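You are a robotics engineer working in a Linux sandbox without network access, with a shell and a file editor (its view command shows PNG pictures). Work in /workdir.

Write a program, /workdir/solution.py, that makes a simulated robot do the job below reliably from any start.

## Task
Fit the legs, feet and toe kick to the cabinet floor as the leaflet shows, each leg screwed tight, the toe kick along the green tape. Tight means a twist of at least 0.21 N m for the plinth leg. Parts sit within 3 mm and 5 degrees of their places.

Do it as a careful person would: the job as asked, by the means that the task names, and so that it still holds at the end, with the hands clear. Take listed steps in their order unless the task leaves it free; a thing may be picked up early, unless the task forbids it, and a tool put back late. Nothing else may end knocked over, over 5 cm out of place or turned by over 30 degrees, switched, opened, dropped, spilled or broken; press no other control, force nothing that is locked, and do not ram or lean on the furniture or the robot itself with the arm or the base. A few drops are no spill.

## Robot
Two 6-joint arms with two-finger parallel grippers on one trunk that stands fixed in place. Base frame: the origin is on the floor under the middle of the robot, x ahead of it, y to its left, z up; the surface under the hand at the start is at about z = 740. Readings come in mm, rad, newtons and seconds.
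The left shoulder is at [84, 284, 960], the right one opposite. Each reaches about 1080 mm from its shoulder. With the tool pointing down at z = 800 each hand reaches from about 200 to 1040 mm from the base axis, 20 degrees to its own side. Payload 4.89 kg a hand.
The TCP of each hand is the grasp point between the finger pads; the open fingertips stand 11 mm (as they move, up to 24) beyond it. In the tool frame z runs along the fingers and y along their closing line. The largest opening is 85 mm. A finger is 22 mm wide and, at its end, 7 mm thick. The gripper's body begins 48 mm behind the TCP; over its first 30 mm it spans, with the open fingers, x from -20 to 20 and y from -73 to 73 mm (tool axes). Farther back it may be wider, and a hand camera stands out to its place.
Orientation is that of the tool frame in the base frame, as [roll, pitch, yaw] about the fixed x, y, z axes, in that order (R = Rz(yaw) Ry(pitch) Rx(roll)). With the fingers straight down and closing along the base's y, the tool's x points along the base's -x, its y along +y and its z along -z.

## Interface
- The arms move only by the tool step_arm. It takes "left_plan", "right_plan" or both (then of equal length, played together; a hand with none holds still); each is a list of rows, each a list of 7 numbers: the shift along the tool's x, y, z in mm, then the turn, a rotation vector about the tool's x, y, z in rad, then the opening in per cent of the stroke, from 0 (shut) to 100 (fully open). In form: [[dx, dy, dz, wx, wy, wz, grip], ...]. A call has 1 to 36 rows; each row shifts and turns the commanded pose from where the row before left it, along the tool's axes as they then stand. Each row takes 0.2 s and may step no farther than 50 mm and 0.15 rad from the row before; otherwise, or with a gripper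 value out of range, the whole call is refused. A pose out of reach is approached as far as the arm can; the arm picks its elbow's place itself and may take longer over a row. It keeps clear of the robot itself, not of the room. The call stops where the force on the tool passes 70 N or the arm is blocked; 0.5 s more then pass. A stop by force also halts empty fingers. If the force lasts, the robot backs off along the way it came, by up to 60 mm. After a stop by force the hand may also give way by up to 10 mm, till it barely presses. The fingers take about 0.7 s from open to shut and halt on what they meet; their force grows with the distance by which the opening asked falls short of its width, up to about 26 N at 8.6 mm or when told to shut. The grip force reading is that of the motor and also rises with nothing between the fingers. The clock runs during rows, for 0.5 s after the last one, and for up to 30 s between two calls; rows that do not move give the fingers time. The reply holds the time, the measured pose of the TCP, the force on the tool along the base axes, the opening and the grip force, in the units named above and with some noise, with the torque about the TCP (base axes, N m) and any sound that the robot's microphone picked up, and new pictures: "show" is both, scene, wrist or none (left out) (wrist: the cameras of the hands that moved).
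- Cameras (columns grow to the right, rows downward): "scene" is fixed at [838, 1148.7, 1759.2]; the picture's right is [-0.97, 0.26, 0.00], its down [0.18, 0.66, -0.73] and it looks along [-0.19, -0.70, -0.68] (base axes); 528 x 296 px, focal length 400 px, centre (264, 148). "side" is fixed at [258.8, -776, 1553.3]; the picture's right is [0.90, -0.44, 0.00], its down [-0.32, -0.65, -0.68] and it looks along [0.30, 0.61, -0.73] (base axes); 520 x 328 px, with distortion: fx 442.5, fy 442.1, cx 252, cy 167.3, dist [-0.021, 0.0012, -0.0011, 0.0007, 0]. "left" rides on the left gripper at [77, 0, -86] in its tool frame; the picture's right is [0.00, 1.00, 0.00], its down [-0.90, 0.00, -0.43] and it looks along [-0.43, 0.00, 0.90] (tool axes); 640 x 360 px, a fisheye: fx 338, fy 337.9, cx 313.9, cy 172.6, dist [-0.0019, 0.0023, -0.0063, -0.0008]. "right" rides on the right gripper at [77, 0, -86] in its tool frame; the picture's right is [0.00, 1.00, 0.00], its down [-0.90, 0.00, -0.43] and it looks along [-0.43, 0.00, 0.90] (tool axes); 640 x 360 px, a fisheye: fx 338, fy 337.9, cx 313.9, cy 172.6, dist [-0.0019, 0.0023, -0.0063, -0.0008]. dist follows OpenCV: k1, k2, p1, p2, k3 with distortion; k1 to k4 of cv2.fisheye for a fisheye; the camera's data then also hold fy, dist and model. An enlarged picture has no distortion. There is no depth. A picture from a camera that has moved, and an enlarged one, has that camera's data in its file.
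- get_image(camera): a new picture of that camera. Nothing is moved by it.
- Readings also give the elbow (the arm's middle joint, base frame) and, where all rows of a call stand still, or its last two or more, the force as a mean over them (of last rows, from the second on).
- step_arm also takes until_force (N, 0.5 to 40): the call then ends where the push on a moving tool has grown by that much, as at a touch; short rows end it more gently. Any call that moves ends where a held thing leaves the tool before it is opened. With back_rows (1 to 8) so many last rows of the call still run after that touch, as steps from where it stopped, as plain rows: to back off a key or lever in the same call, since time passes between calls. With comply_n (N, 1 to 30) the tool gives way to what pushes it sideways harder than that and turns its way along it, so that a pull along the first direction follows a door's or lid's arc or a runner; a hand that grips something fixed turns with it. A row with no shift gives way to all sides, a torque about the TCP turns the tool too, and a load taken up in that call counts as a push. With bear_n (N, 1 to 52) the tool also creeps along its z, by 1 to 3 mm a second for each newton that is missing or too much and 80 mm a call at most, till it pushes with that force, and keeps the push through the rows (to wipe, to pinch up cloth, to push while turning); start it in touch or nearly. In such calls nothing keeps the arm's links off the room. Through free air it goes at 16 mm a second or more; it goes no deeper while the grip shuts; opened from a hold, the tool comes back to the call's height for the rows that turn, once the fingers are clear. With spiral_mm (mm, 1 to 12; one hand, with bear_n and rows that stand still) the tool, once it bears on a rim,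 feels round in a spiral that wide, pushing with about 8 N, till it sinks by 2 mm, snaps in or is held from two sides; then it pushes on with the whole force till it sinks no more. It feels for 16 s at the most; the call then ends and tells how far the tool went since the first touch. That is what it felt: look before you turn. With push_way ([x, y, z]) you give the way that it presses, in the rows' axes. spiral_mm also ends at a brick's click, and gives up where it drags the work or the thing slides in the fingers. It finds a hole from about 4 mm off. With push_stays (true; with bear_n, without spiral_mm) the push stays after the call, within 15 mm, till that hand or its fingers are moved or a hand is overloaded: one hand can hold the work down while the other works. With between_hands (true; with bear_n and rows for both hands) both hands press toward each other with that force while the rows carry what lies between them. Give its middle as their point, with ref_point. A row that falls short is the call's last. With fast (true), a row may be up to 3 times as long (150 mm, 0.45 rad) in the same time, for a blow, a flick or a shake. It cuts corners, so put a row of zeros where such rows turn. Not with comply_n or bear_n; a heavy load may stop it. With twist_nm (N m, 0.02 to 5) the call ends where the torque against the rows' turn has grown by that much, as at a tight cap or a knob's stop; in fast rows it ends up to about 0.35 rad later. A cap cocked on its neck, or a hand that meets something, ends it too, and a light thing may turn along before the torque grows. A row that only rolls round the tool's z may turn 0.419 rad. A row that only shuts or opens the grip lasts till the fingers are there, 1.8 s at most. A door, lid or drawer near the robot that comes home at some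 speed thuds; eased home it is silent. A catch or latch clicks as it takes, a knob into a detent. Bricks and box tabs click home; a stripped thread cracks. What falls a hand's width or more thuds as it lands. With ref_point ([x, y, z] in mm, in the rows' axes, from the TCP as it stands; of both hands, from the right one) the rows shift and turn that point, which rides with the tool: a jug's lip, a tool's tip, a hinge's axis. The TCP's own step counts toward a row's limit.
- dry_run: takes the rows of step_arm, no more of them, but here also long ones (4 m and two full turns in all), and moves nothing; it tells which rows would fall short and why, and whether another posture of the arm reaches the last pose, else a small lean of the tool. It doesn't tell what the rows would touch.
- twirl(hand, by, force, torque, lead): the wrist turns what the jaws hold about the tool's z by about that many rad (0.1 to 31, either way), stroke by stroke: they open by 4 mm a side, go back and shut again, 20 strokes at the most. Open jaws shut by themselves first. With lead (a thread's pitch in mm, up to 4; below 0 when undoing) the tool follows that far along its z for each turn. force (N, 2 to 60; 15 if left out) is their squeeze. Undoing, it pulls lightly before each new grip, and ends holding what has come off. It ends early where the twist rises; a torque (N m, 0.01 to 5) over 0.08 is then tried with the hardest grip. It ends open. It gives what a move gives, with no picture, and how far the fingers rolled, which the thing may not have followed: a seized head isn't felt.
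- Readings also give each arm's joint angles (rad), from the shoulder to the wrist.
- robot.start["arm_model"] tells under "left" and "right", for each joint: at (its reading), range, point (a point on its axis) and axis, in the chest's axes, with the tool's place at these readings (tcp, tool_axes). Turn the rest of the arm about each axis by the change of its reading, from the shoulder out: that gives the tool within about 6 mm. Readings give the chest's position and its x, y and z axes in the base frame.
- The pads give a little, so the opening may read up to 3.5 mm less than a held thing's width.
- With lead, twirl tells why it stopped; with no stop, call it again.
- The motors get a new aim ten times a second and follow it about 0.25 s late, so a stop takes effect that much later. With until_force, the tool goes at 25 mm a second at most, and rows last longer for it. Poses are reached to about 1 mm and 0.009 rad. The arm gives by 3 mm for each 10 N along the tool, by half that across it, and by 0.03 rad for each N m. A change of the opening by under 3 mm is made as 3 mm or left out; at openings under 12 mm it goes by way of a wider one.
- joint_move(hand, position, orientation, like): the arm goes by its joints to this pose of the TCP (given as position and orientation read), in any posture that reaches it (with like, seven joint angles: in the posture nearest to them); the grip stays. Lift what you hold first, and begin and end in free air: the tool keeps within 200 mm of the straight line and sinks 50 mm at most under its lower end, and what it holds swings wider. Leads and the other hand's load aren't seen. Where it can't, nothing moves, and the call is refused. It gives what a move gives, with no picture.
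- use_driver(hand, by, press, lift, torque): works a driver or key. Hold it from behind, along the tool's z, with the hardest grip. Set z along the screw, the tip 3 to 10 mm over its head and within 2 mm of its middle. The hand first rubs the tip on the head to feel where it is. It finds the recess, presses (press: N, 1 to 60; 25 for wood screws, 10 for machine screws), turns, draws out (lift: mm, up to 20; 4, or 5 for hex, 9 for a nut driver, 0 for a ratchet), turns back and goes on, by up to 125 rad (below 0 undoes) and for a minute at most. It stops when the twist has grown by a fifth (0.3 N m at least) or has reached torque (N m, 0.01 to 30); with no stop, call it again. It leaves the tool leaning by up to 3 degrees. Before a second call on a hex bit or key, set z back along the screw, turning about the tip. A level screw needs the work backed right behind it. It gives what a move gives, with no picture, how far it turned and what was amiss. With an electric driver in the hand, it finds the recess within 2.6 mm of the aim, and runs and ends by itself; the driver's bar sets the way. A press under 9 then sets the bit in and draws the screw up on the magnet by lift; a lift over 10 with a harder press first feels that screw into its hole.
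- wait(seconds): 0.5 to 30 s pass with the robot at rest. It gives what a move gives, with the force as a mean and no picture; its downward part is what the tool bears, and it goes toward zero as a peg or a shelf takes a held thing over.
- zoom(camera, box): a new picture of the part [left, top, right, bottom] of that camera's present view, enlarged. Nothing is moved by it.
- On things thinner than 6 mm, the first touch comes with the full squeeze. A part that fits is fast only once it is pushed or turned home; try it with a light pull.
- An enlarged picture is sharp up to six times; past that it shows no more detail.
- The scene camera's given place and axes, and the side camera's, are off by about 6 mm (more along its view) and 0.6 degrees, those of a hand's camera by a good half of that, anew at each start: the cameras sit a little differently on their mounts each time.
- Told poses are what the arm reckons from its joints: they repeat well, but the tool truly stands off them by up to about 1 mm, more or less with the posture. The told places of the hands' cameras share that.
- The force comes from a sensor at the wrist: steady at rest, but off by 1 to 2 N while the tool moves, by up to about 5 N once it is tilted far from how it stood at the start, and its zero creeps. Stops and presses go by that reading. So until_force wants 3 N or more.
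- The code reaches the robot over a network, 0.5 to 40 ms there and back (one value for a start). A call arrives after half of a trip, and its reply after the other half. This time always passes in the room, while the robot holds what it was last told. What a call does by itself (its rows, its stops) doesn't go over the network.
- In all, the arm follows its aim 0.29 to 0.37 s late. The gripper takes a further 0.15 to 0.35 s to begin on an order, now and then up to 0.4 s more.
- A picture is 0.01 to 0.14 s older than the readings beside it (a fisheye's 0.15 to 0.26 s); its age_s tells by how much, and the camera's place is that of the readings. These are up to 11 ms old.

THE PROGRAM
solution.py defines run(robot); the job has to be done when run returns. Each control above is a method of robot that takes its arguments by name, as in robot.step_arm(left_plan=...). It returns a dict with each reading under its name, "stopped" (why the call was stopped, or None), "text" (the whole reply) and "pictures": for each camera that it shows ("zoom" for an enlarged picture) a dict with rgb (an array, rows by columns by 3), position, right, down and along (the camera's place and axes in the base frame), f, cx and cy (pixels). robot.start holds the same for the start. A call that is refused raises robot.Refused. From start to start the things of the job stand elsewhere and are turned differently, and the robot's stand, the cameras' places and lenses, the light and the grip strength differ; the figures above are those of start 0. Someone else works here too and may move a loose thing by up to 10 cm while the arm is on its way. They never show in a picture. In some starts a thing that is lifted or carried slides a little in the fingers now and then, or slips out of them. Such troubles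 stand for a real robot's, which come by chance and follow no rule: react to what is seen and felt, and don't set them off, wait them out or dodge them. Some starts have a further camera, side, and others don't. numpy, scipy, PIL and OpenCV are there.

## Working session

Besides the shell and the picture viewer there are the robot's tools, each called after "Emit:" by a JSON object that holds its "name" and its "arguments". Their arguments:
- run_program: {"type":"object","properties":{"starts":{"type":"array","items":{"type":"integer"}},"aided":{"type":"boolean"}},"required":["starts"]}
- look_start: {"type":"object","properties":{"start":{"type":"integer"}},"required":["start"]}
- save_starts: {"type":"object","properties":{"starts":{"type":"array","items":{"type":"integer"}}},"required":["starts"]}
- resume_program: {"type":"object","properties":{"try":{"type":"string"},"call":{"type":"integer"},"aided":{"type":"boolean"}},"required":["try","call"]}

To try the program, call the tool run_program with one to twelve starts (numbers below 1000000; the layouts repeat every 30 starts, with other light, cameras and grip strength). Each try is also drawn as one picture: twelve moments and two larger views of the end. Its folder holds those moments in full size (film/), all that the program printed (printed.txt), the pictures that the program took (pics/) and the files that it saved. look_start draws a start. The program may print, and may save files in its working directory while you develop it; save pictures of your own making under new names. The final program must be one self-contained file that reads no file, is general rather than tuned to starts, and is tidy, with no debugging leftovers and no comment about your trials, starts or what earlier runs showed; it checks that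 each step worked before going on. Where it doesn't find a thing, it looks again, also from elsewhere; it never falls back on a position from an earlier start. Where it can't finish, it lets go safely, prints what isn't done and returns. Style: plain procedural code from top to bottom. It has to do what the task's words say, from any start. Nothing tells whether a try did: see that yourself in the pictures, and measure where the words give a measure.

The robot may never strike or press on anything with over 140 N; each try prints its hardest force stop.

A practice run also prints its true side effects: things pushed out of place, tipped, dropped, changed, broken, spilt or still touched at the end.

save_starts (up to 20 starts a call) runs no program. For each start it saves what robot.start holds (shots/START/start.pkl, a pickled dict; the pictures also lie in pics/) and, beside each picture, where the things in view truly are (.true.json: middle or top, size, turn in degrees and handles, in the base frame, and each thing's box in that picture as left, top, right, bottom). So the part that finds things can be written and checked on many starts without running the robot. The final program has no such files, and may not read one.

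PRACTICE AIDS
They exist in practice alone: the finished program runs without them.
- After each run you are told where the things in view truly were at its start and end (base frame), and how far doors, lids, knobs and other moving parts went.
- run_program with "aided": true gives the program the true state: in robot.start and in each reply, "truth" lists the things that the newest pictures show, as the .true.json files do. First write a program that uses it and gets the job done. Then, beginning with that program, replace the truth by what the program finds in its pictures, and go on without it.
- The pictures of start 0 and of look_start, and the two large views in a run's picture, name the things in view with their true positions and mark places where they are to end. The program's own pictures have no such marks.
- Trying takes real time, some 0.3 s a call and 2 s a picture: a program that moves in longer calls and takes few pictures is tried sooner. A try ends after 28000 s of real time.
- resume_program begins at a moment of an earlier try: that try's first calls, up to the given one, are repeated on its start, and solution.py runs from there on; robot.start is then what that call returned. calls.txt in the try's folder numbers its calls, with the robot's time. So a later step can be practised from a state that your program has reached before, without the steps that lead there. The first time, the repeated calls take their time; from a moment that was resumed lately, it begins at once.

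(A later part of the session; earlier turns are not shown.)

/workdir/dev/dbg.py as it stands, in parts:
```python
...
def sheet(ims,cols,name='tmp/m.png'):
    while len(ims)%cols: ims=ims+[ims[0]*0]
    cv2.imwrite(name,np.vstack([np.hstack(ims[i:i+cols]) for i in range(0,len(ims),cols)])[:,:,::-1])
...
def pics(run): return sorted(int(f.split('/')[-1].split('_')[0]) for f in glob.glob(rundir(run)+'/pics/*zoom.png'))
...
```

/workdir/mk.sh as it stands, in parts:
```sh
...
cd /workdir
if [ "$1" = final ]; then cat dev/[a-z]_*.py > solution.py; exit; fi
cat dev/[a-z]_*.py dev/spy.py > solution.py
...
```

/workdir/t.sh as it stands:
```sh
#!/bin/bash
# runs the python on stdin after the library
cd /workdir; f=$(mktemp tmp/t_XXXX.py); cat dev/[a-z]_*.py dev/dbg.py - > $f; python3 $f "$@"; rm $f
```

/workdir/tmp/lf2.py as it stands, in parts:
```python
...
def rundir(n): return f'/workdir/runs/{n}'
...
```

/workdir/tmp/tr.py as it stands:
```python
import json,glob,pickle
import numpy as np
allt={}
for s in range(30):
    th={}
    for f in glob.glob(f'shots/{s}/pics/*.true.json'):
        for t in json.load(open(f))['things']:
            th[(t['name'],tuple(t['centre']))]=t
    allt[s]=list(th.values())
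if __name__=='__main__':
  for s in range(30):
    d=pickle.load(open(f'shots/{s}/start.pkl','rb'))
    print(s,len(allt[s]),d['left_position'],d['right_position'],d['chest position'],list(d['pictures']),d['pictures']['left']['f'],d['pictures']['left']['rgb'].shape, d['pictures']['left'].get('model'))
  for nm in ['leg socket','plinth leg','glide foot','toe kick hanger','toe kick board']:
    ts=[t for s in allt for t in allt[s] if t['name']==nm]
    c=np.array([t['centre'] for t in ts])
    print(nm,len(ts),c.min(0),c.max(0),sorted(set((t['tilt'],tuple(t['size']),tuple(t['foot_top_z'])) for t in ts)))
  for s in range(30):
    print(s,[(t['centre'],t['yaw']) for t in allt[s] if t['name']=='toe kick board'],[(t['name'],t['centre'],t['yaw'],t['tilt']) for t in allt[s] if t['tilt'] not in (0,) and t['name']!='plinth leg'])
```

```bash
cd /workdir && export OMP_NUM_THREADS=1
python3 - <<'E'
import re,glob
for f in sorted(glob.glob('dev/[a-z]_*.py')):
    t=open(f).read()
    print(f, repr(t[:12]), repr(t[-12:]))
E
python3 - <<'E'
import ast,re,collections
src=open('/workdir/solution.py').read()
tree=ast.parse(src)
loads=collections.Counter(n.id for n in ast.walk(tree) if isinstance(n,ast.Name) and isinstance(n.ctx,ast.Load))
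top=[]
for n in tree.body:
    if isinstance(n,(ast.FunctionDef,ast.ClassDef)): top.append(n.name)
    elif isinstance(n,ast.Assign):
        for t in n.targets: top+= [x.id for x in ast.walk(t) if isinstance(x,ast.Name)]
    elif isinstance(n,(ast.Import,ast.ImportFrom)): top+=[a.asname or a.name for a in n.names]
print('unused top', [t for t in top if not loads[t]], 'dups',[k for k,v in collections.Counter(top).items() if v>1])
import builtins
for n in tree.body:
    if isinstance(n,ast.FunctionDef):
        l={x.id for x in ast.walk(n) if isinstance(x,ast.Name) and isinstance(x.ctx,ast.Load)}
        s={x.id for x in ast.walk(n) if isinstance(x,ast.Name) and isinstance(x.ctx,ast.Store)}|{x.arg for x in ast.walk(n) if isinstance(x,ast.arg)}|{x.name for x in ast.walk(n) if isinstance(x,(ast.FunctionDef,ast.ExceptHandler)) and x.name and x is not n}
        if s-l-{'_'}: print(n.name,'unused',s-l-{'_'})
        u=l-s-set(top)-set(dir(builtins))
        if u: print(n.name,'undefined',u)
E
```

```text
dev/a_head.py '"""Fits sock' 'y=math.pi)\n\n'
dev/b_kin.py '\n# ---------' 'turn reply\n\n'
dev/c_shapes.py '\n# ---------' 'dges[seen]\n\n'
dev/d_parts.py '\n# ---------' ' screwed on\n'
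dev/e_vision.py '\n# ---------' ' < reach)))\n'
dev/f_search.py '\n\n# --------' 'eturn found\n'
dev/g_move.py '\n# ---------' "net floor')\n"
dev/h_stock.py '\n\n# --------' " had been')\n"
dev/i_plan.py '\n\n# --------' 'return None\n'
dev/j_hand.py '\n\n# --------' 'return True\n'
dev/k_job.py '\n\n# --------' "re tight.')\n"
unused top ['run'] dups []
```

```bash
cd /workdir
python3 - <<'E'
for f in ('dev/e_vision.py','dev/g_move.py'):
    t=open(f).read()
    open(f,'w').write('\n\n'+t.lstrip('\n'))
E
./mk.sh final && python3 -m py_compile solution.py && grep -B2 -n "^# -----" solution.py | grep -v "^--" | grep -vc -- "-$\|# ---"; wc solution.py; cp solution.py tmp/final_v3.py; md5sum solution.py
```

```text
0
 1488  9560 73417 solution.py
093c51679c64bebcc9aa09926ed4ec90  solution.py
```

Emit:
{"name": "run_program", "arguments": {"starts": [1014,1015,1016,1017,1018,1019,1020,1021]}}

```text
start 1014: the simulator could not run this start; take another

start 1015: the program ran to its end; ended at 1897 s after 582 calls; force stops 0; side effects: none; picture: runs/032_start1015/film.png
truly, at the start (base frame, mm): leg socket middle [651.0, 358.0, 753.0], turned 54.0 degrees; glide foot middle [843.0, -100.0, 757.0], turned -109.0 degrees; leg socket middle [955.0, 312.0, 753.0], turned -81.0 degrees; glide foot middle [649.0, -201.0, 757.0], turned -63.0 degrees; leg socket middle [892.0, 519.0, 753.0], turned -152.0 degrees; glide foot middle [513.0, -237.0, 757.0], turned -115.0 degrees; leg socket middle [705.0, 475.0, 753.0], turned 164.0 degrees; glide foot middle [749.0, -177.0, 757.0], turned 174.0 degrees; toe kick hanger middle [605.0, -484.0, 748.0], turned -70.0 degrees; toe kick hanger middle [674.0, -281.0, 748.0], turned 76.0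 degrees; toe kick board middle [740.0, -411.0, 794.0], turned 180.0 degrees; plinth leg middle [522.0, 208.0, 755.0], turned -112.0 degrees; plinth leg middle [621.0, 492.0, 756.0], turned -102.0 degrees; plinth leg middle [788.0, 238.0, 756.0], turned -101.0 degrees; plinth leg middle [870.0, 390.0, 783.0], turned -90.0 degrees
truly, at the end (base frame, mm): leg socket middle [628.0, -105.0, 771.0], turned -91.0 degrees; glide foot middle [628.0, 145.0, 846.0], turned 31.0 degrees; leg socket middle [752.0, -105.0, 771.0], turned 89.0 degrees; glide foot middle [753.0, -105.0, 846.0], turned -133.0 degrees; leg socket middle [752.0, 145.0, 771.0], turned -89.0 degrees; glide foot middle [628.0, -106.0, 846.0], turned 175.0 degrees; leg socket middle [628.0, 145.0, 771.0], turned -90.0 degrees; glide foot middle [752.0, 145.0, 846.0], turned 12.0 degrees; toe kick hanger middle [762.0, -105.0, 793.0], turned -88.0 degrees; toe kick hanger middle [762.0, 145.0, 793.0], turned -89.0 degrees; toe kick board middle [795.0, 21.0, 808.0], turned -90.0 degrees; plinth leg middle [628.0, -105.0, 806.0], turned 109.0 degrees; plinth leg middle [752.0, 145.0, 806.0], turned 86.0 degrees; plinth leg middle [628.0, 145.0, 806.0], turned 102.0 degrees; plinth leg middle [752.0, -105.0, 806.0], turned 39.0 degrees
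Setback: the socket has been moved.
Setback: a socket was not where it had been.
Setback: stopped in row 28 (right hand): the held thing left the tool; the commanded pose is now the measured one.
All parts are fitted, and the legs are tight.

start 1016: the program ran to its end; ended at 1977 s after 622 calls; force stops 0; side effects: none; picture: runs/032_start1016/film.png
truly, at the start (base frame, mm): leg socket middle [575.0, 277.0, 753.0], turned 64.0 degrees; glide foot middle [560.0, -217.0, 757.0], turned -132.0 degrees; leg socket middle [479.0, 489.0, 753.0], turned -74.0 degrees; glide foot middle [561.0, -506.0, 757.0], turned 113.0 degrees; leg socket middle [576.0, 468.0, 753.0], turned 70.0 degrees; glide foot middle [755.0, -182.0, 757.0], turned -155.0 degrees; leg socket middle [716.0, 538.0, 753.0], turned 169.0 degrees; glide foot middle [730.0, -59.0, 757.0], turned 126.0 degrees; toe kick hanger middle [481.0, -333.0, 748.0], turned 28.0 degrees; toe kick hanger middle [337.0, -83.0, 748.0], turned 163.0 degrees; toe kick board middle [640.0, -411.0, 794.0], turned 180.0 degrees; plinth leg middle [740.0, 45.0, 756.0], turned 85.0 degrees; plinth leg middle [638.0, 345.0, 756.0], turned 179.0 degrees; plinth leg middle [803.0, 72.0, 756.0], turned 40.0 degrees; plinth leg middle [790.0, 195.0, 756.0], turned 43.0 degrees
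truly, at the end (base frame, mm): leg socket middle [529.0, 145.0, 771.0], turned 90.0 degrees; glide foot middle [652.0, 145.0, 846.0], turned -32.0 degrees; leg socket middle [652.0, 145.0, 771.0], turned 90.0 degrees; glide foot middle [652.0, -105.0, 846.0], turned -17.0 degrees; leg socket middle [652.0, -105.0, 771.0], turned 90.0 degrees; glide foot middle [528.0, 145.0, 846.0], turned 24.0 degrees; leg socket middle [528.0, -106.0, 771.0], turned -90.0 degrees; glide foot middle [528.0, -106.0, 846.0], turned 137.0 degrees; toe kick hanger middle [664.0, -105.0, 793.0], turned -90.0 degrees; toe kick hanger middle [663.0, 145.0, 793.0], turned -89.0 degrees; toe kick board middle [696.0, 20.0, 808.0], turned -90.0 degrees; plinth leg middle [528.0, -105.0, 806.0], turned 107.0 degrees; plinth leg middle [652.0, 145.0, 806.0], turned 123.0 degrees; plinth leg middle [652.0, -105.0, 806.0], turned 119.0 degrees; plinth leg middle [528.0, 145.0, 806.0], turned -85.0 degrees
Setback: a hanger has left its place.
All parts are fitted, and the legs are tight.

start 1017: the program ran to its end; ended at 1782 s after 539 calls; force stops 0; side effects: none; picture: runs/032_start1017/film.png
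truly, at the start (base frame, mm): leg socket middle [545.0, 167.0, 753.0], turned -85.0 degrees; glide foot middle [1023.0, -289.0, 757.0], turned 163.0 degrees; leg socket middle [498.0, 388.0, 753.0], turned -154.0 degrees; glide foot middle [895.0, -204.0, 757.0], turned -116.0 degrees; leg socket middle [514.0, -118.0, 753.0], turned 65.0 degrees; glide foot middle [885.0, -21.0, 757.0], turned -23.0 degrees; leg socket middle [866.0, 113.0, 753.0], turned -177.0 degrees; glide foot middle [957.0, -403.0, 757.0], turned 173.0 degrees; toe kick hanger middle [524.0, -289.0, 748.0], turned 46.0 degrees; toe kick hanger middle [667.0, -364.0, 748.0], turned -72.0 degrees; toe kick board middle [692.0, -622.0, 790.0], turned 158.0 degrees; plinth leg middle [709.0, 408.0, 756.0], turned -46.0 degrees; plinth leg middle [427.0, 221.0, 756.0], turned 39.0 degrees; plinth leg middle [816.0, 405.0, 756.0], turned 151.0 degrees; plinth leg middle [677.0, 263.0, 756.0], turned 66.0 degrees
truly, at the end (base frame, mm): leg socket middle [628.0, 45.0, 771.0], turned -90.0 degrees; glide foot middle [752.0, -205.0, 846.0], turned -77.0 degrees; leg socket middle [628.0, -205.0, 771.0], turned 90.0 degrees; glide foot middle [752.0, 45.0, 846.0], turned -96.0 degrees; leg socket middle [752.0, -205.0, 771.0], turned 90.0 degrees; glide foot middle [628.0, -205.0, 846.0], turned 117.0 degrees; leg socket middle [752.0, 45.0, 771.0], turned 90.0 degrees; glide foot middle [628.0, 44.0, 846.0], turned 163.0 degrees; toe kick hanger middle [763.0, 45.0, 793.0], turned -90.0 degrees; toe kick hanger middle [763.0, -205.0, 793.0], turned -90.0 degrees; toe kick board middle [796.0, -79.0, 808.0], turned -90.0 degrees; plinth leg middle [752.0, -205.0, 806.0], turned 85.0 degrees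; plinth leg middle [628.0, -205.0, 806.0], turned 78.0 degrees; plinth leg middle [628.0, 45.0, 806.0], turned 121.0 degrees; plinth leg middle [752.0, 45.0, 806.0], turned 95.0 degrees
Setback: the socket has been moved.
Setback: a socket was not where it had been.
All parts are fitted, and the legs are tight.

start 1018: the program ran to its end; ended at 1743 s after 527 calls; force stops 0; side effects: none; picture: runs/032_start1018/film.png
truly, at the start (base frame, mm): leg socket middle [740.0, 552.0, 753.0], turned 92.0 degrees; glide foot middle [578.0, -470.0, 757.0], turned -93.0 degrees; leg socket middle [548.0, 466.0, 753.0], turned -54.0 degrees; glide foot middle [574.0, -167.0, 757.0], turned -94.0 degrees; leg socket middle [553.0, 346.0, 753.0], turned -67.0 degrees; glide foot middle [825.0, -233.0, 757.0], turned 107.0 degrees; leg socket middle [950.0, 420.0, 753.0], turned -169.0 degrees; glide foot middle [722.0, -448.0, 757.0], turned -19.0 degrees; toe kick hanger middle [357.0, -134.0, 748.0], turned 96.0 degrees; toe kick hanger middle [513.0, -271.0, 748.0], turned 159.0 degrees; toe kick board middle [640.0, -361.0, 794.0], turned 180.0 degrees; plinth leg middle [447.0, 333.0, 756.0], turned -157.0 degrees; plinth leg middle [632.0, 583.0, 756.0], turned -130.0 degrees; plinth leg middle [436.0, 429.0, 756.0], turned 49.0 degrees; plinth leg middle [748.0, 212.0, 756.0], turned -115.0 degrees; cabinet leg leaflet middle [928.0, 97.0, 873.0], turned -84.0 degrees
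truly, at the end (base frame, mm): leg socket middle [652.0, 195.0, 771.0], turned -91.0 degrees; glide foot middle [528.0, -55.0, 846.0], turned -73.0 degrees; leg socket middle [652.0, -55.0, 771.0], turned 90.0 degrees; glide foot middle [652.0, -55.0, 846.0], turned 10.0 degrees; leg socket middle [528.0, 195.0, 771.0], turned -90.0 degrees; glide foot middle [652.0, 195.0, 846.0], turned 127.0 degrees; leg socket middle [528.0, -55.0, 771.0], turned -90.0 degrees; glide foot middle [528.0, 195.0, 846.0], turned 61.0 degrees; toe kick hanger middle [663.0, 195.0, 793.0], turned -89.0 degrees; toe kick hanger middle [663.0, -55.0, 793.0], turned -89.0 degrees; toe kick board middle [696.0, 71.0, 808.0], turned -90.0 degrees; plinth leg middle [652.0, -55.0, 806.0], turned 90.0 degrees; plinth leg middle [528.0, -55.0, 806.0], turned 79.0 degrees; plinth leg middle [652.0, 195.0, 806.0], turned 89.0 degrees; plinth leg middle [528.0, 195.0, 806.0], turned -159.0 degrees
Setback: the socket has been moved.
Setback: a socket was not where it had been.
All parts are fitted, and the legs are tight.

start 1019: the program ran to its end; ended at 1818 s after 542 calls; force stops 0; side effects: none; picture: runs/032_start1019/film.png
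truly, at the start (base frame, mm): leg socket middle [529.0, 140.0, 753.0], turned -11.0 degrees; glide foot middle [760.0, -345.0, 763.0], turned -90.0 degrees; leg socket middle [667.0, 401.0, 753.0], turned 19.0 degrees; glide foot middle [869.0, -230.0, 757.0], turned 1.0 degrees; leg socket middle [893.0, 89.0, 753.0], turned 97.0 degrees; glide foot middle [684.0, -318.0, 757.0], turned -11.0 degrees; leg socket middle [961.0, 280.0, 753.0], turned -52.0 degrees; glide foot middle [909.0, -359.0, 757.0], turned -152.0 degrees; toe kick hanger middle [496.0, -218.0, 748.0], turned -123.0 degrees; toe kick hanger middle [592.0, -389.0, 748.0], turned -74.0 degrees; toe kick board middle [740.0, -511.0, 794.0], turned 180.0 degrees; plinth leg middle [853.0, -136.0, 756.0], turned 89.0 degrees; plinth leg middle [879.0, -21.0, 756.0], turned 27.0 degrees; plinth leg middle [709.0, 140.0, 756.0], turned 165.0 degrees; plinth leg middle [780.0, 452.0, 756.0], turned 163.0 degrees
truly, at the end (base frame, mm): leg socket middle [628.0, 45.0, 771.0], turned 90.0 degrees; glide foot middle [628.0, 45.0, 846.0], turned -150.0 degrees; leg socket middle [752.0, 45.0, 771.0], turned -90.0 degrees; glide foot middle [628.0, -205.0, 846.0], turned -72.0 degrees; leg socket middle [628.0, -205.0, 771.0], turned -90.0 degrees; glide foot middle [752.0, -205.0, 846.0], turned -141.0 degrees; leg socket middle [752.0, -205.0, 771.0], turned -89.0 degrees; glide foot middle [752.0, 45.0, 846.0], turned -169.0 degrees; toe kick hanger middle [763.0, -205.0, 793.0], turned -89.0 degrees; toe kick hanger middle [762.0, 46.0, 793.0], turned -90.0 degrees; toe kick board middle [796.0, -79.0, 808.0], turned -90.0 degrees; plinth leg middle [752.0, 45.0, 806.0], turned 123.0 degrees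; plinth leg middle [752.0, -205.0, 806.0], turned 85.0 degrees; plinth leg middle [628.0, -205.0, 806.0], turned 122.0 degrees; plinth leg middle [628.0, 45.0, 806.0], turned 93.0 degrees
Setback: the socket has been moved.
Setback: a socket was not where it had been.
All parts are fitted, and the legs are tight.

start 1020: the program ran to its end; ended at 1803 s after 550 calls; force stops 0; side effects: none; picture: runs/032_start1020/film.png
truly, at the start (base frame, mm): leg socket middle [548.0, 372.0, 753.0], turned -118.0 degrees; glide foot middle [735.0, 74.0, 757.0], turned -63.0 degrees; leg socket middle [488.0, 499.0, 753.0], turned 143.0 degrees; glide foot middle [885.0, -194.0, 757.0], turned 4.0 degrees; leg socket middle [628.0, 573.0, 753.0], turned -53.0 degrees; glide foot middle [734.0, -73.0, 757.0], turned 101.0 degrees; leg socket middle [353.0, 324.0, 753.0], turned 154.0 degrees; glide foot middle [688.0, -484.0, 757.0], turned -102.0 degrees; toe kick hanger middle [453.0, -200.0, 748.0], turned 113.0 degrees; toe kick hanger middle [547.0, -271.0, 748.0], turned -79.0 degrees; toe kick board middle [640.0, -361.0, 794.0], turned 180.0 degrees; plinth leg middle [379.0, 62.0, 756.0], turned -78.0 degrees; plinth leg middle [634.0, 339.0, 756.0], turned 72.0 degrees; plinth leg middle [533.0, 292.0, 756.0], turned 155.0 degrees; plinth leg middle [772.0, 245.0, 756.0], turned 64.0 degrees
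truly, at the end (base frame, mm): leg socket middle [652.0, 195.0, 771.0], turned -90.0 degrees; glide foot middle [652.0, 195.0, 846.0], turned -143.0 degrees; leg socket middle [528.0, 195.0, 771.0], turned -90.0 degrees; glide foot middle [528.0, 195.0, 846.0], turned -166.0 degrees; leg socket middle [652.0, -55.0, 771.0], turned 90.0 degrees; glide foot middle [528.0, -55.0, 846.0], turned 51.0 degrees; leg socket middle [528.0, -55.0, 771.0], turned 90.0 degrees; glide foot middle [652.0, -55.0, 846.0], turned 158.0 degrees; toe kick hanger middle [663.0, -55.0, 793.0], turned -90.0 degrees; toe kick hanger middle [663.0, 195.0, 793.0], turned -91.0 degrees; toe kick board middle [696.0, 70.0, 808.0], turned -90.0 degrees; plinth leg middle [652.0, -55.0, 806.0], turned 87.0 degrees; plinth leg middle [528.0, 195.0, 806.0], turned -143.0 degrees; plinth leg middle [528.0, -55.0, 806.0], turned 114.0 degrees; plinth leg middle [652.0, 195.0, 806.0], turned 84.0 degrees
All parts are fitted, and the legs are tight.

start 1021: the program ran to its end; ended at 1902 s after 564 calls; force stops 0; side effects: none; picture: runs/032_start1021/film.png
truly, at the start (base frame, mm): leg socket middle [457.0, 55.0, 753.0], turned 163.0 degrees; glide foot middle [682.0, -620.0, 757.0], turned 37.0 degrees; leg socket middle [575.0, 445.0, 753.0], turned 168.0 degrees; glide foot middle [909.0, -353.0, 757.0], turned -141.0 degrees; leg socket middle [468.0, 239.0, 753.0], turned -19.0 degrees; glide foot middle [526.0, -355.0, 757.0], turned -44.0 degrees; leg socket middle [909.0, 252.0, 753.0], turned 160.0 degrees; glide foot middle [760.0, -291.0, 758.0], turned -11.0 degrees; toe kick hanger middle [624.0, -347.0, 748.0], turned -145.0 degrees; toe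 kick hanger middle [819.0, -164.0, 748.0], turned 20.0 degrees; toe kick board middle [690.0, -511.0, 794.0], turned 180.0 degrees; plinth leg middle [785.0, 63.0, 756.0], turned -3.0 degrees; plinth leg middle [597.0, 278.0, 756.0], turned 22.0 degrees; plinth leg middle [791.0, 439.0, 756.0], turned -106.0 degrees; plinth leg middle [615.0, 187.0, 756.0], turned 13.0 degrees
truly, at the end (base frame, mm): leg socket middle [702.0, 45.0, 771.0], turned -90.0 degrees; glide foot middle [702.0, -205.0, 846.0], turned 57.0 degrees; leg socket middle [578.0, -205.0, 771.0], turned -90.0 degrees; glide foot middle [578.0, -205.0, 846.0], turned -61.0 degrees; leg socket middle [702.0, -205.0, 771.0], turned -90.0 degrees; glide foot middle [578.0, 45.0, 846.0], turned 157.0 degrees; leg socket middle [578.0, 44.0, 771.0], turned 90.0 degrees; glide foot middle [702.0, 45.0, 846.0], turned -142.0 degrees; toe kick hanger middle [713.0, -205.0, 793.0], turned -90.0 degrees; toe kick hanger middle [713.0, 45.0, 793.0], turned -90.0 degrees; toe kick board middle [746.0, -80.0, 808.0], turned -90.0 degrees; plinth leg middle [578.0, 45.0, 806.0], turned -48.0 degrees; plinth leg middle [578.0, -205.0, 806.0], turned 89.0 degrees; plinth leg middle [702.0, 45.0, 806.0], turned 90.0 degrees; plinth leg middle [702.0, -205.0, 806.0], turned 90.0 degrees
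All parts are fitted, and the legs are tight.
```

```bash
cd /workdir; ls runs | tail -9; ls runs/032_start1014 2>/dev/null; ls runs/032_start1016; ls runs/032_start1016/pics | wc -l; cut -c1-220 runs/032_start1016/calls.txt | sed -n 370,560p
```

```text
031_start1013
032_start1014
032_start1015
032_start1016
032_start1017
032_start1018
032_start1019
032_start1020
032_start1021
pics
printed.txt
solution.py
calls.txt
film
film.png
pics
printed.txt
solution.py
358
370 1379.4 s step_arm
371 1379.4 s zoom
372 1381.6 s step_arm
373 1384.2 s step_arm
374 1385.5 s step_arm
375 1387.1 s step_arm
376 1390.4 s step_arm
377 1391.6 s step_arm
378 1391.6 s zoom
379 1395.9 s step_arm
380 1396.0 s zoom
381 1398.2 s step_arm
382 1402.3 s step_arm
383 1402.3 s zoom
384 1405.4 s step_arm
385 1406.4 s step_arm
386 1408.4 s step_arm
387 1410.2 s step_arm
388 1416.1 s step_arm
389 1416.1 s zoom
390 1418.3 s step_arm
391 1419.3 s step_arm
392 1420.3 s step_arm
393 1423.0 s step_arm
394 1424.2 s step_arm
395 1425.8 s step_arm
396 1431.1 s step_arm
397 1432.5 s step_arm
398 1432.6 s zoom
399 1439.1 s step_arm
400 1439.2 s zoom
401 1441.4 s step_arm
402 1445.4 s step_arm
403 1445.5 s zoom
404 1448.3 s step_arm
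405 1449.4 s step_arm
406 1450.6 s step_arm
407 1452.4 s step_arm
408 1458.3 s step_arm
409 1462.2 s step_arm
410 1462.2 s zoom
411 1465.0 s step_arm
412 1465.0 s zoom
413 1468.5 s step_arm
414 1473.2 s step_arm
415 1474.2 s step_arm
416 1475.3 s step_arm
417 1478.9 s step_arm
418 1480.1 s step_arm
419 1481.8 s step_arm
420 1485.9 s step_arm
421 1487.7 s step_arm
422 1487.7 s zoom
423 1494.3 s step_arm
424 1494.3 s zoom
425 1501.8 s step_arm
426 1506.2 s step_arm
427 1506.2 s zoom
428 1510.7 s step_arm
429 1510.8 s zoom
430 1517.7 s step_arm
431 1517.7 s zoom
432 1522.2 s step_arm
433 1522.2 s zoom
434 1526.8 s step_arm
435 1526.8 s zoom
436 1533.3 s step_arm
437 1533.4 s zoom
438 1536.8 s step_arm
439 1544.8 s step_arm
440 1545.8 s step_arm
441 1545.8 s zoom
442 1548.7 s step_arm
443 1549.7 s step_arm
444 1551.4 s step_arm
445 1553.2 s step_arm
446 1561.3 s step_arm
447 1563.7 s step_arm
448 1564.9 s step_arm
449 1566.0 s step_arm
450 1567.0 s step_arm
451 1569.6 s step_arm
452 1571.2 s step_arm
453 1572.9 s step_arm
454 1577.0 s step_arm
455 1578.6 s step_arm
456 1578.7 s zoom
457 1583.1 s step_arm
458 1583.1 s zoom
459 1589.2 s step_arm
460 1589.3 s zoom
461 1595.8 s step_arm
462 1595.8 s zoom
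463 1600.7 s step_arm
464 1600.8 s zoom
465 1606.2 s step_arm
466 1606.2 s zoom
467 1613.0 s step_arm
468 1613.0 s zoom
469 1618.0 s step_arm
470 1618.0 s zoom
471 1621.6 s step_arm
472 1629.4 s step_arm
473 1629.4 s zoom
474 1632.5 s step_arm
475 1633.5 s step_arm
476 1634.7 s step_arm
477 1636.5 s step_arm
478 1644.6 s step_arm
479 1646.9 s step_arm
480 1651.2 s step_arm
481 1651.2 s zoom
482 1654.5 s step_arm
483 1654.5 s zoom
484 1658.0 s step_arm
485 1662.7 s step_arm
486 1666.3 s step_arm
487 1667.6 s step_arm
488 1669.2 s step_arm
489 1672.7 s step_arm
490 1674.3 s step_arm
491 1674.3 s zoom
492 1680.9 s step_arm
493 1680.9 s zoom
494 1687.6 s step_arm
495 1692.3 s step_arm
496 1692.3 s zoom
497 1696.7 s step_arm
498 1696.8 s zoom
499 1702.5 s step_arm
500 1706.9 s step_arm
501 1706.9 s zoom
502 1712.0 s step_arm
503 1712.1 s zoom
504 1718.0 s step_arm
505 1721.1 s step_arm
506 1721.2 s zoom
507 1725.5 s step_arm
508 1725.5 s zoom
509 1727.2 s step_arm
510 1730.7 s step_arm
511 1730.7 s zoom
512 1733.8 s step_arm
513 1734.8 s step_arm
514 1735.8 s step_arm
515 1737.9 s step_arm
516 1739.7 s step_arm
517 1745.7 s step_arm
518 1745.8 s zoom
519 1748.1 s step_arm
520 1752.0 s step_arm
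521 1753.4 s step_arm
522 1755.0 s step_arm
523 1756.9 s step_arm
524 1758.1 s step_arm
525 1758.2 s zoom
526 1762.5 s step_arm
527 1762.5 s zoom
528 1767.3 s step_arm
529 1767.3 s zoom
530 1771.6 s step_arm
531 1771.7 s zoom
532 1774.0 s step_arm
533 1780.8 s step_arm
534 1780.8 s zoom
535 1783.7 s step_arm
536 1784.7 s step_arm
537 1785.7 s step_arm
538 1787.7 s step_arm
539 1789.6 s step_arm
540 1794.3 s step_arm
541 1794.3 s zoom
542 1796.8 s step_arm
543 1800.6 s step_arm
544 1802.4 s step_arm
545 1804.1 s step_arm
546 1809.2 s step_arm
547 1813.5 s step_arm
548 1813.5 s zoom
549 1817.8 s step_arm
550 1817.9 s zoom
551 1822.0 s step_arm
552 1825.5 s step_arm
553 1826.7 s step_arm
554 1826.7 s zoom
555 1831.0 s step_arm
556 1831.1 s zoom
557 1832.9 s step_arm
558 1838.2 s step_arm
559 1838.2 s zoom
560 1841.1 s step_arm
```

View /workdir/runs/032_start1016/film.png

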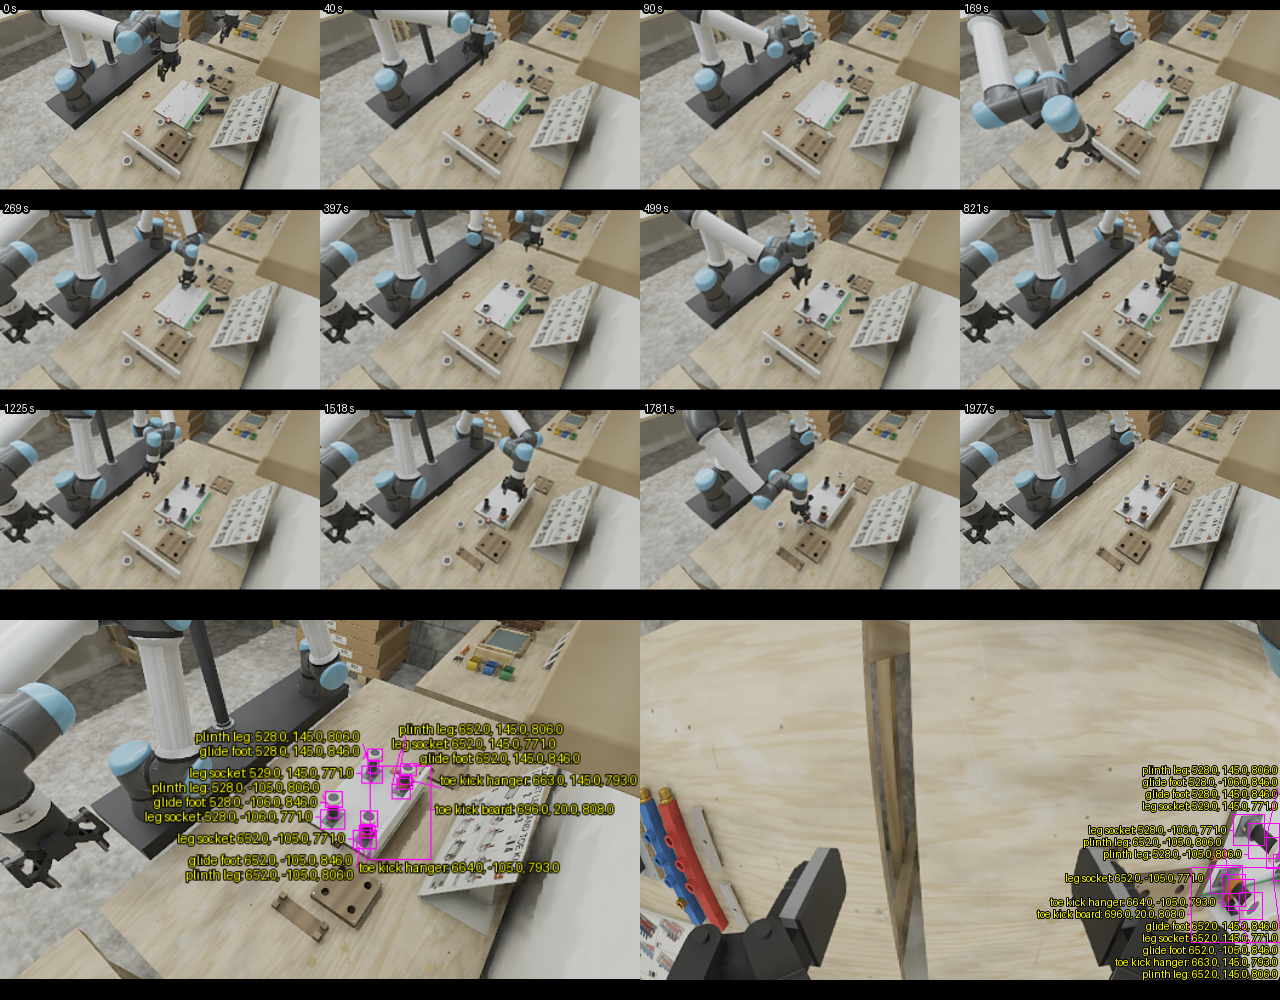

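View /workdir/runs/032_start1015/film.png

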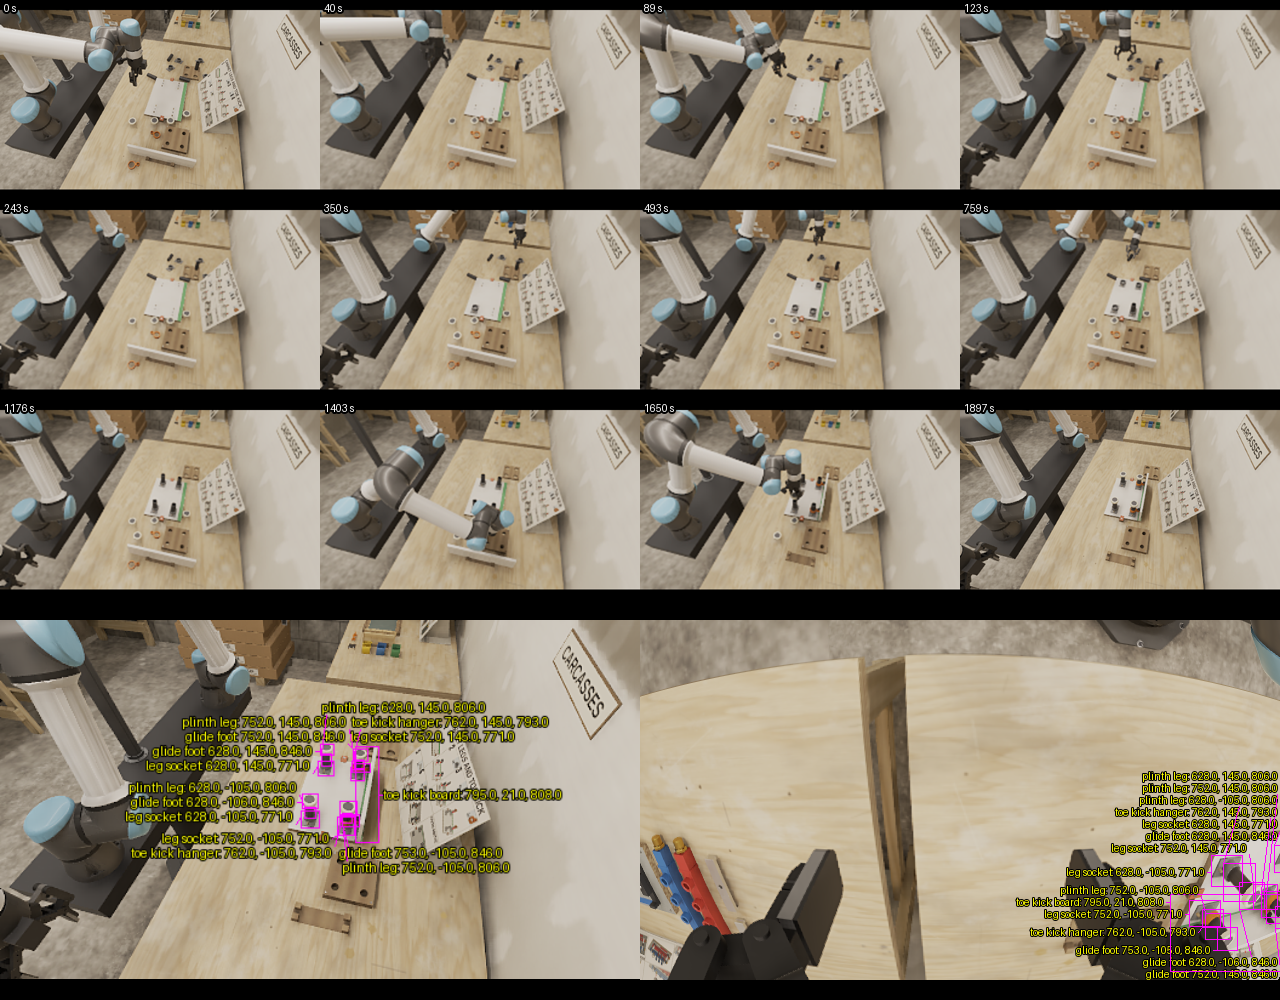

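```bash
cd /workdir && export OMP_NUM_THREADS=1; cat dev/dbg.py; cat runs/032_start1014/printed.txt; ls runs/032_start1014/pics | wc -l; ls runs/032_start1016/pics | grep png | sed -n '100,150p' | tr '\n' ' '; awk '$4=="zoom"{n++; if($1>=395 && $1<=506) printf "%s:%d ", $1, n}' runs/032_start1016/calls.txt
```

```text
import pickle,glob,sys,time
np.set_printoptions(precision=2,suppress=True,linewidth=170)
def p6(P): return np.r_[P[:3,3],Rotation.from_matrix(P[:3,:3]).as_euler('xyz',degrees=True)]
def overlay(view,items,crop=True,size=500):
    im=(view['image']**2*190).clip(0,255).astype(np.uint8)
    allp=[outline(view,k,P)[1] for k,P in items]; px=np.vstack(allp)
    lo,hi=(px.min(0)-15,px.max(0)+15) if crop and len(px) else (np.zeros(2),np.array([640.,640]))
    c=(lo+hi)/2; s=size/max(hi-lo)
    M=np.array([[s,0,size/2-s*c[0]],[0,s,size/2-s*c[1]]])
    im=cv2.warpAffine(im,M,(size,size),flags=cv2.INTER_CUBIC)
    for q in px@M[:,:2].T+M[:,2]: cv2.circle(im,tuple((q*8).round().astype(int)),6,(255,0,0),-1,cv2.LINE_AA,3)
    return im
def sheet(ims,cols,name='tmp/m.png'):
    while len(ims)%cols: ims=ims+[ims[0]*0]
    cv2.imwrite(name,np.vstack([np.hstack(ims[i:i+cols]) for i in range(0,len(ims),cols)])[:,:,::-1])
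def campose(p):
    C=np.eye(4); C[:3]=np.array([p['right'],p['down'],p['along'],p['position']]).T; return C
note(pickle.load(open('/workdir/shots/0/start.pkl','rb')))
for h in HANDS: learn_arm(h)
def load(f):
    p=pickle.load(open(f,'rb')) if isinstance(f,str) else f
    T=campose(p)@inverse(CAMERA); T[:3,3]=p['tool'][:3,3]
    return develop(p,p['hand'],T,p.get('w',85))
SURVEYS=sorted(glob.glob('/workdir/runs/01[123]_start*/survey.pkl'),key=lambda f:int(f.split('start')[1].split('/')[0])%30)
CAL=pickle.load(open('/workdir/tmp/cal.pkl','rb'))
sys.path.insert(0,'/workdir/tmp')
from tr import allt
NAMES={'leg socket':'socket','plinth leg':'leg','glide foot':'foot','toe kick hanger':'hanger','toe kick board':'board','cabinet leg leaflet':'leaflet'}
def scene(k):
    RAW,A,T=pickle.load(open(SURVEYS[k],'rb'))
    for h in HANDS: arms[h].update(A[h],limits=arms[h]['limits']); arms[h].update(CAL[k][h])
    V=[develop(p,p['hand'],shift(*arms[p['hand']]['correction'])@p['tool'],p['w']) for i,p in enumerate(RAW) if i not in (21,27)]
    things[:]=[dict(kind='floor',pose=CAL[k]['floor'])]
    F=CAL[k]['floor']
    T=[(NAMES[t['name']],np.array(t['centre'],float),t) for t in allt[k]]
    T+=[('leg_rack',carry(F,(145,324,6)),{}),('foot_rack',carry(F,(113.5,-307,12)),{}),('stand',carry(F,(50.5,-439,10)),{})]
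    return V,T
def miss_of(T,kind,pose): return min([norm(middle(kind,pose)[:2]-c[:2]) for k,c,_ in T if k==kind],default=-1)
import warnings; warnings.filterwarnings('ignore')
def rundir(n): return glob.glob(f'/workdir/runs/{n}*')[0]
def state(run,n=None):
    fs=sorted(glob.glob(rundir(run)+'/v/state*.pkl'),key=lambda f:int(f.split('state')[-1][:-4]))
    f=fs[0] if n is None else rundir(run)+f'/v/state{n}.pkl'
    t,a,now['table']=pickle.load(open(f,'rb')); things[:]=t; [arms[h].update(a[h], limits=arms[h]['limits']) for h in a]
def vw(run,n):
    p=pickle.load(open(rundir(run)+f'/v/{n}.pkl','rb')); p['rgb']=cv2.imdecode(p['rgb'],1)
    return develop(p,p['hand'],shift(*arms[p['hand']]['correction']-p['correction'])@p['tool'],p['w'])
def fits(run):
    f=open(rundir(run)+'/fits.pkl','rb'); out=[]
    while True:
        try: out.append(pickle.load(f))
        except EOFError: return out
def rel(A, B): return np.r_[(inverse(A) @ B)[:3, 3], turn_between(A, B) / DEG]
def lean_of(T): return round(float(tilt(T@DOWN)))
def setpose(h,T):
    now[h+'_position']=T[:3,3]-arms[h]['correction']; now[h+'_orientation']=Rotation.from_matrix(T[:3,:3]).as_euler('xyz')
def topmap(mark=None,tools=()):
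    im=np.full((700,1000,3),255,np.uint8)
    f=lambda p:(np.c_[500-p[:,1]*0.7,(1200-p[:,0])*0.7]).round().astype(int)
    for t in things:
        if t['kind']=='wall': cv2.line(im,*map(tuple,f(carry(t['pose'],[(0,-700,0),(0,700,0)])).tolist()),(0,0,0),2); continue
        for q in f(carry(t['pose'],SHAPES[t['kind']]['edges'][:,:3])): cv2.circle(im,tuple(q.tolist()),0,(255,0,0) if t is mark else (0,0,0),-1)
    return im
import json
def pics(run): return sorted(int(f.split('/')[-1].split('_')[0]) for f in glob.glob(rundir(run)+'/pics/*zoom.png'))
def pv(run,n,hand,w=85):
    f=rundir(run)+f'/pics/{n:03d}_zoom.'; p=json.load(open(f+'json')); p['rgb']=np.ascontiguousarray(cv2.imread(f+'png')[:,:,::-1])
    C=campose(p); C[:3,:3]=Rotation.from_matrix(C[:3,:3]).as_matrix()
    return develop(p,hand,shift(*arms[hand]['correction'])@C@inverse(CAMERA),w)
def replay_calibration(run):
    global look
    N=iter(pics(run)); keep=look; things.clear()
    look=lambda robot,hand,*a,**k: pv(run,next(N),hand)
    for hand in HANDS: arms[hand].update(mount=np.eye(4), correction=np.zeros(3))
    seen={hand: survey(None,hand) for hand in HANDS}; views=seen['left']+seen['right']
    floor=dict(kind='floor',pose=settle_floor(views,floor_guesses(views))); things.append(floor)
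    for hand in HANDS[::-1]: calibrate_on_floor(None,hand,floor,seen[hand])
    look=keep
    return seen['left']+seen['right'],list(N)
Setback: the fingers have missed the socket.
Setback: a socket was not where it had been.
Setback: stopped in row 19 (left hand): the held thing left the tool; the commanded pose is now the measured one.
Setback: a leg was not where it had been.
Setback: a leg was missing.
Setback: a leg was missing.
Setback: a leg was missing.
Setback: a leg was missing.
Setback: a leg was missing.
Setback: a leg was missing.
1002
380_zoom.png 383_zoom.png 386_zoom.png 389_zoom.png 396_zoom.png 403_zoom.png 405_zoom.png 407_zoom.png 409_zoom.png 413_zoom.png 419_zoom.png 426_zoom.png 428_zoom.png 431_zoom.png 437_zoom.png 446_zoom.png 449_zoom.png 452_zoom.png 459_zoom.png 461_zoom.png 471_zoom.png 473_zoom.png 476_zoom.png 478_zoom.png 481_zoom.png 483_zoom.png 485_zoom.png 487_zoom.png 491_zoom.png 506_zoom.png 508_zoom.png 510_zoom.png 512_zoom.png 515_zoom.png 517_zoom.png 519_zoom.png 521_zoom.png 524_zoom.png 532_zoom.png 534_zoom.png 542_zoom.png 544_zoom.png 548_zoom.png 550_zoom.png 553_zoom.png 555_zoom.png 558_zoom.png 560_zoom.png 563_zoom.png 570_zoom.png 577_zoom.png 398:111 400:112 403:113 410:114 412:115 422:116 424:117 427:118 429:119 431:120 433:121 435:122 437:123 441:124 456:125 458:126 460:127 462:128 464:129 466:130 468:131 470:132 473:133 481:134 483:135 491:136 493:137 496:138 498:139 501:140 503:141 506:142 
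```

```bash
cd /workdir && export OMP_NUM_THREADS=1; free -m | head -2; ./t.sh <<'E'
r='032_start1014'
N=pics(r); print(len(N)); print(N[28:200])
import os
t=[os.path.getmtime(rundir(r)+f'/pics/{n:03d}_zoom.png') for n in N]
print(time.ctime(t[0]),time.ctime(t[-1]))
def thumb(n,s=200):
    im=cv2.resize(cv2.imread(rundir(r)+f'/pics/{n:03d}_zoom.png')[:,:,::-1],(s,s),interpolation=cv2.INTER_AREA).copy()
    cv2.putText(im,str(n),(3,16),0,0.55,(255,0,0),2); return im
sheet([thumb(n) for n in N[55:111]],8)
E
```

```text
               total        used        free      shared  buff/cache   available
Mem:            3984         309        3706          13         185        3674
497
[79, 82, 86, 88, 92, 99, 109, 111, 114, 116, 119, 126, 135, 138, 140, 142, 145, 155, 158, 161, 168, 179, 181, 186, 188, 190, 192, 195, 197, 199, 202, 209, 216, 219, 221, 223, 227, 239, 241, 246, 248, 251, 253, 256, 258, 261, 263, 267, 276, 284, 286, 298, 300, 304, 306, 309, 318, 325, 327, 340, 342, 344, 346, 349, 356, 366, 368, 379, 381, 386, 388, 390, 392, 394, 396, 398, 400, 402, 404, 406, 408, 410, 412, 416, 418, 420, 422, 424, 426, 428, 430, 432, 434, 436, 438, 440, 442, 445, 447, 449, 451, 453, 455, 457, 459, 461, 463, 466, 468, 470, 472, 474, 476, 478, 480, 482, 484, 487, 489, 491, 493, 495, 497, 499, 501, 503, 505, 507, 510, 512, 514, 516, 519, 521, 523, 525, 527, 529, 531, 533, 536, 538, 540, 542, 544, 546, 548, 551, 553, 555, 557, 559, 561, 563, 565, 567, 569, 571, 573, 575, 578, 580, 582, 584, 586, 588, 590, 592, 594, 596, 598, 600]
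Thu Jan  1 00:00:00 1970 Thu Jan  1 00:00:00 1970
```

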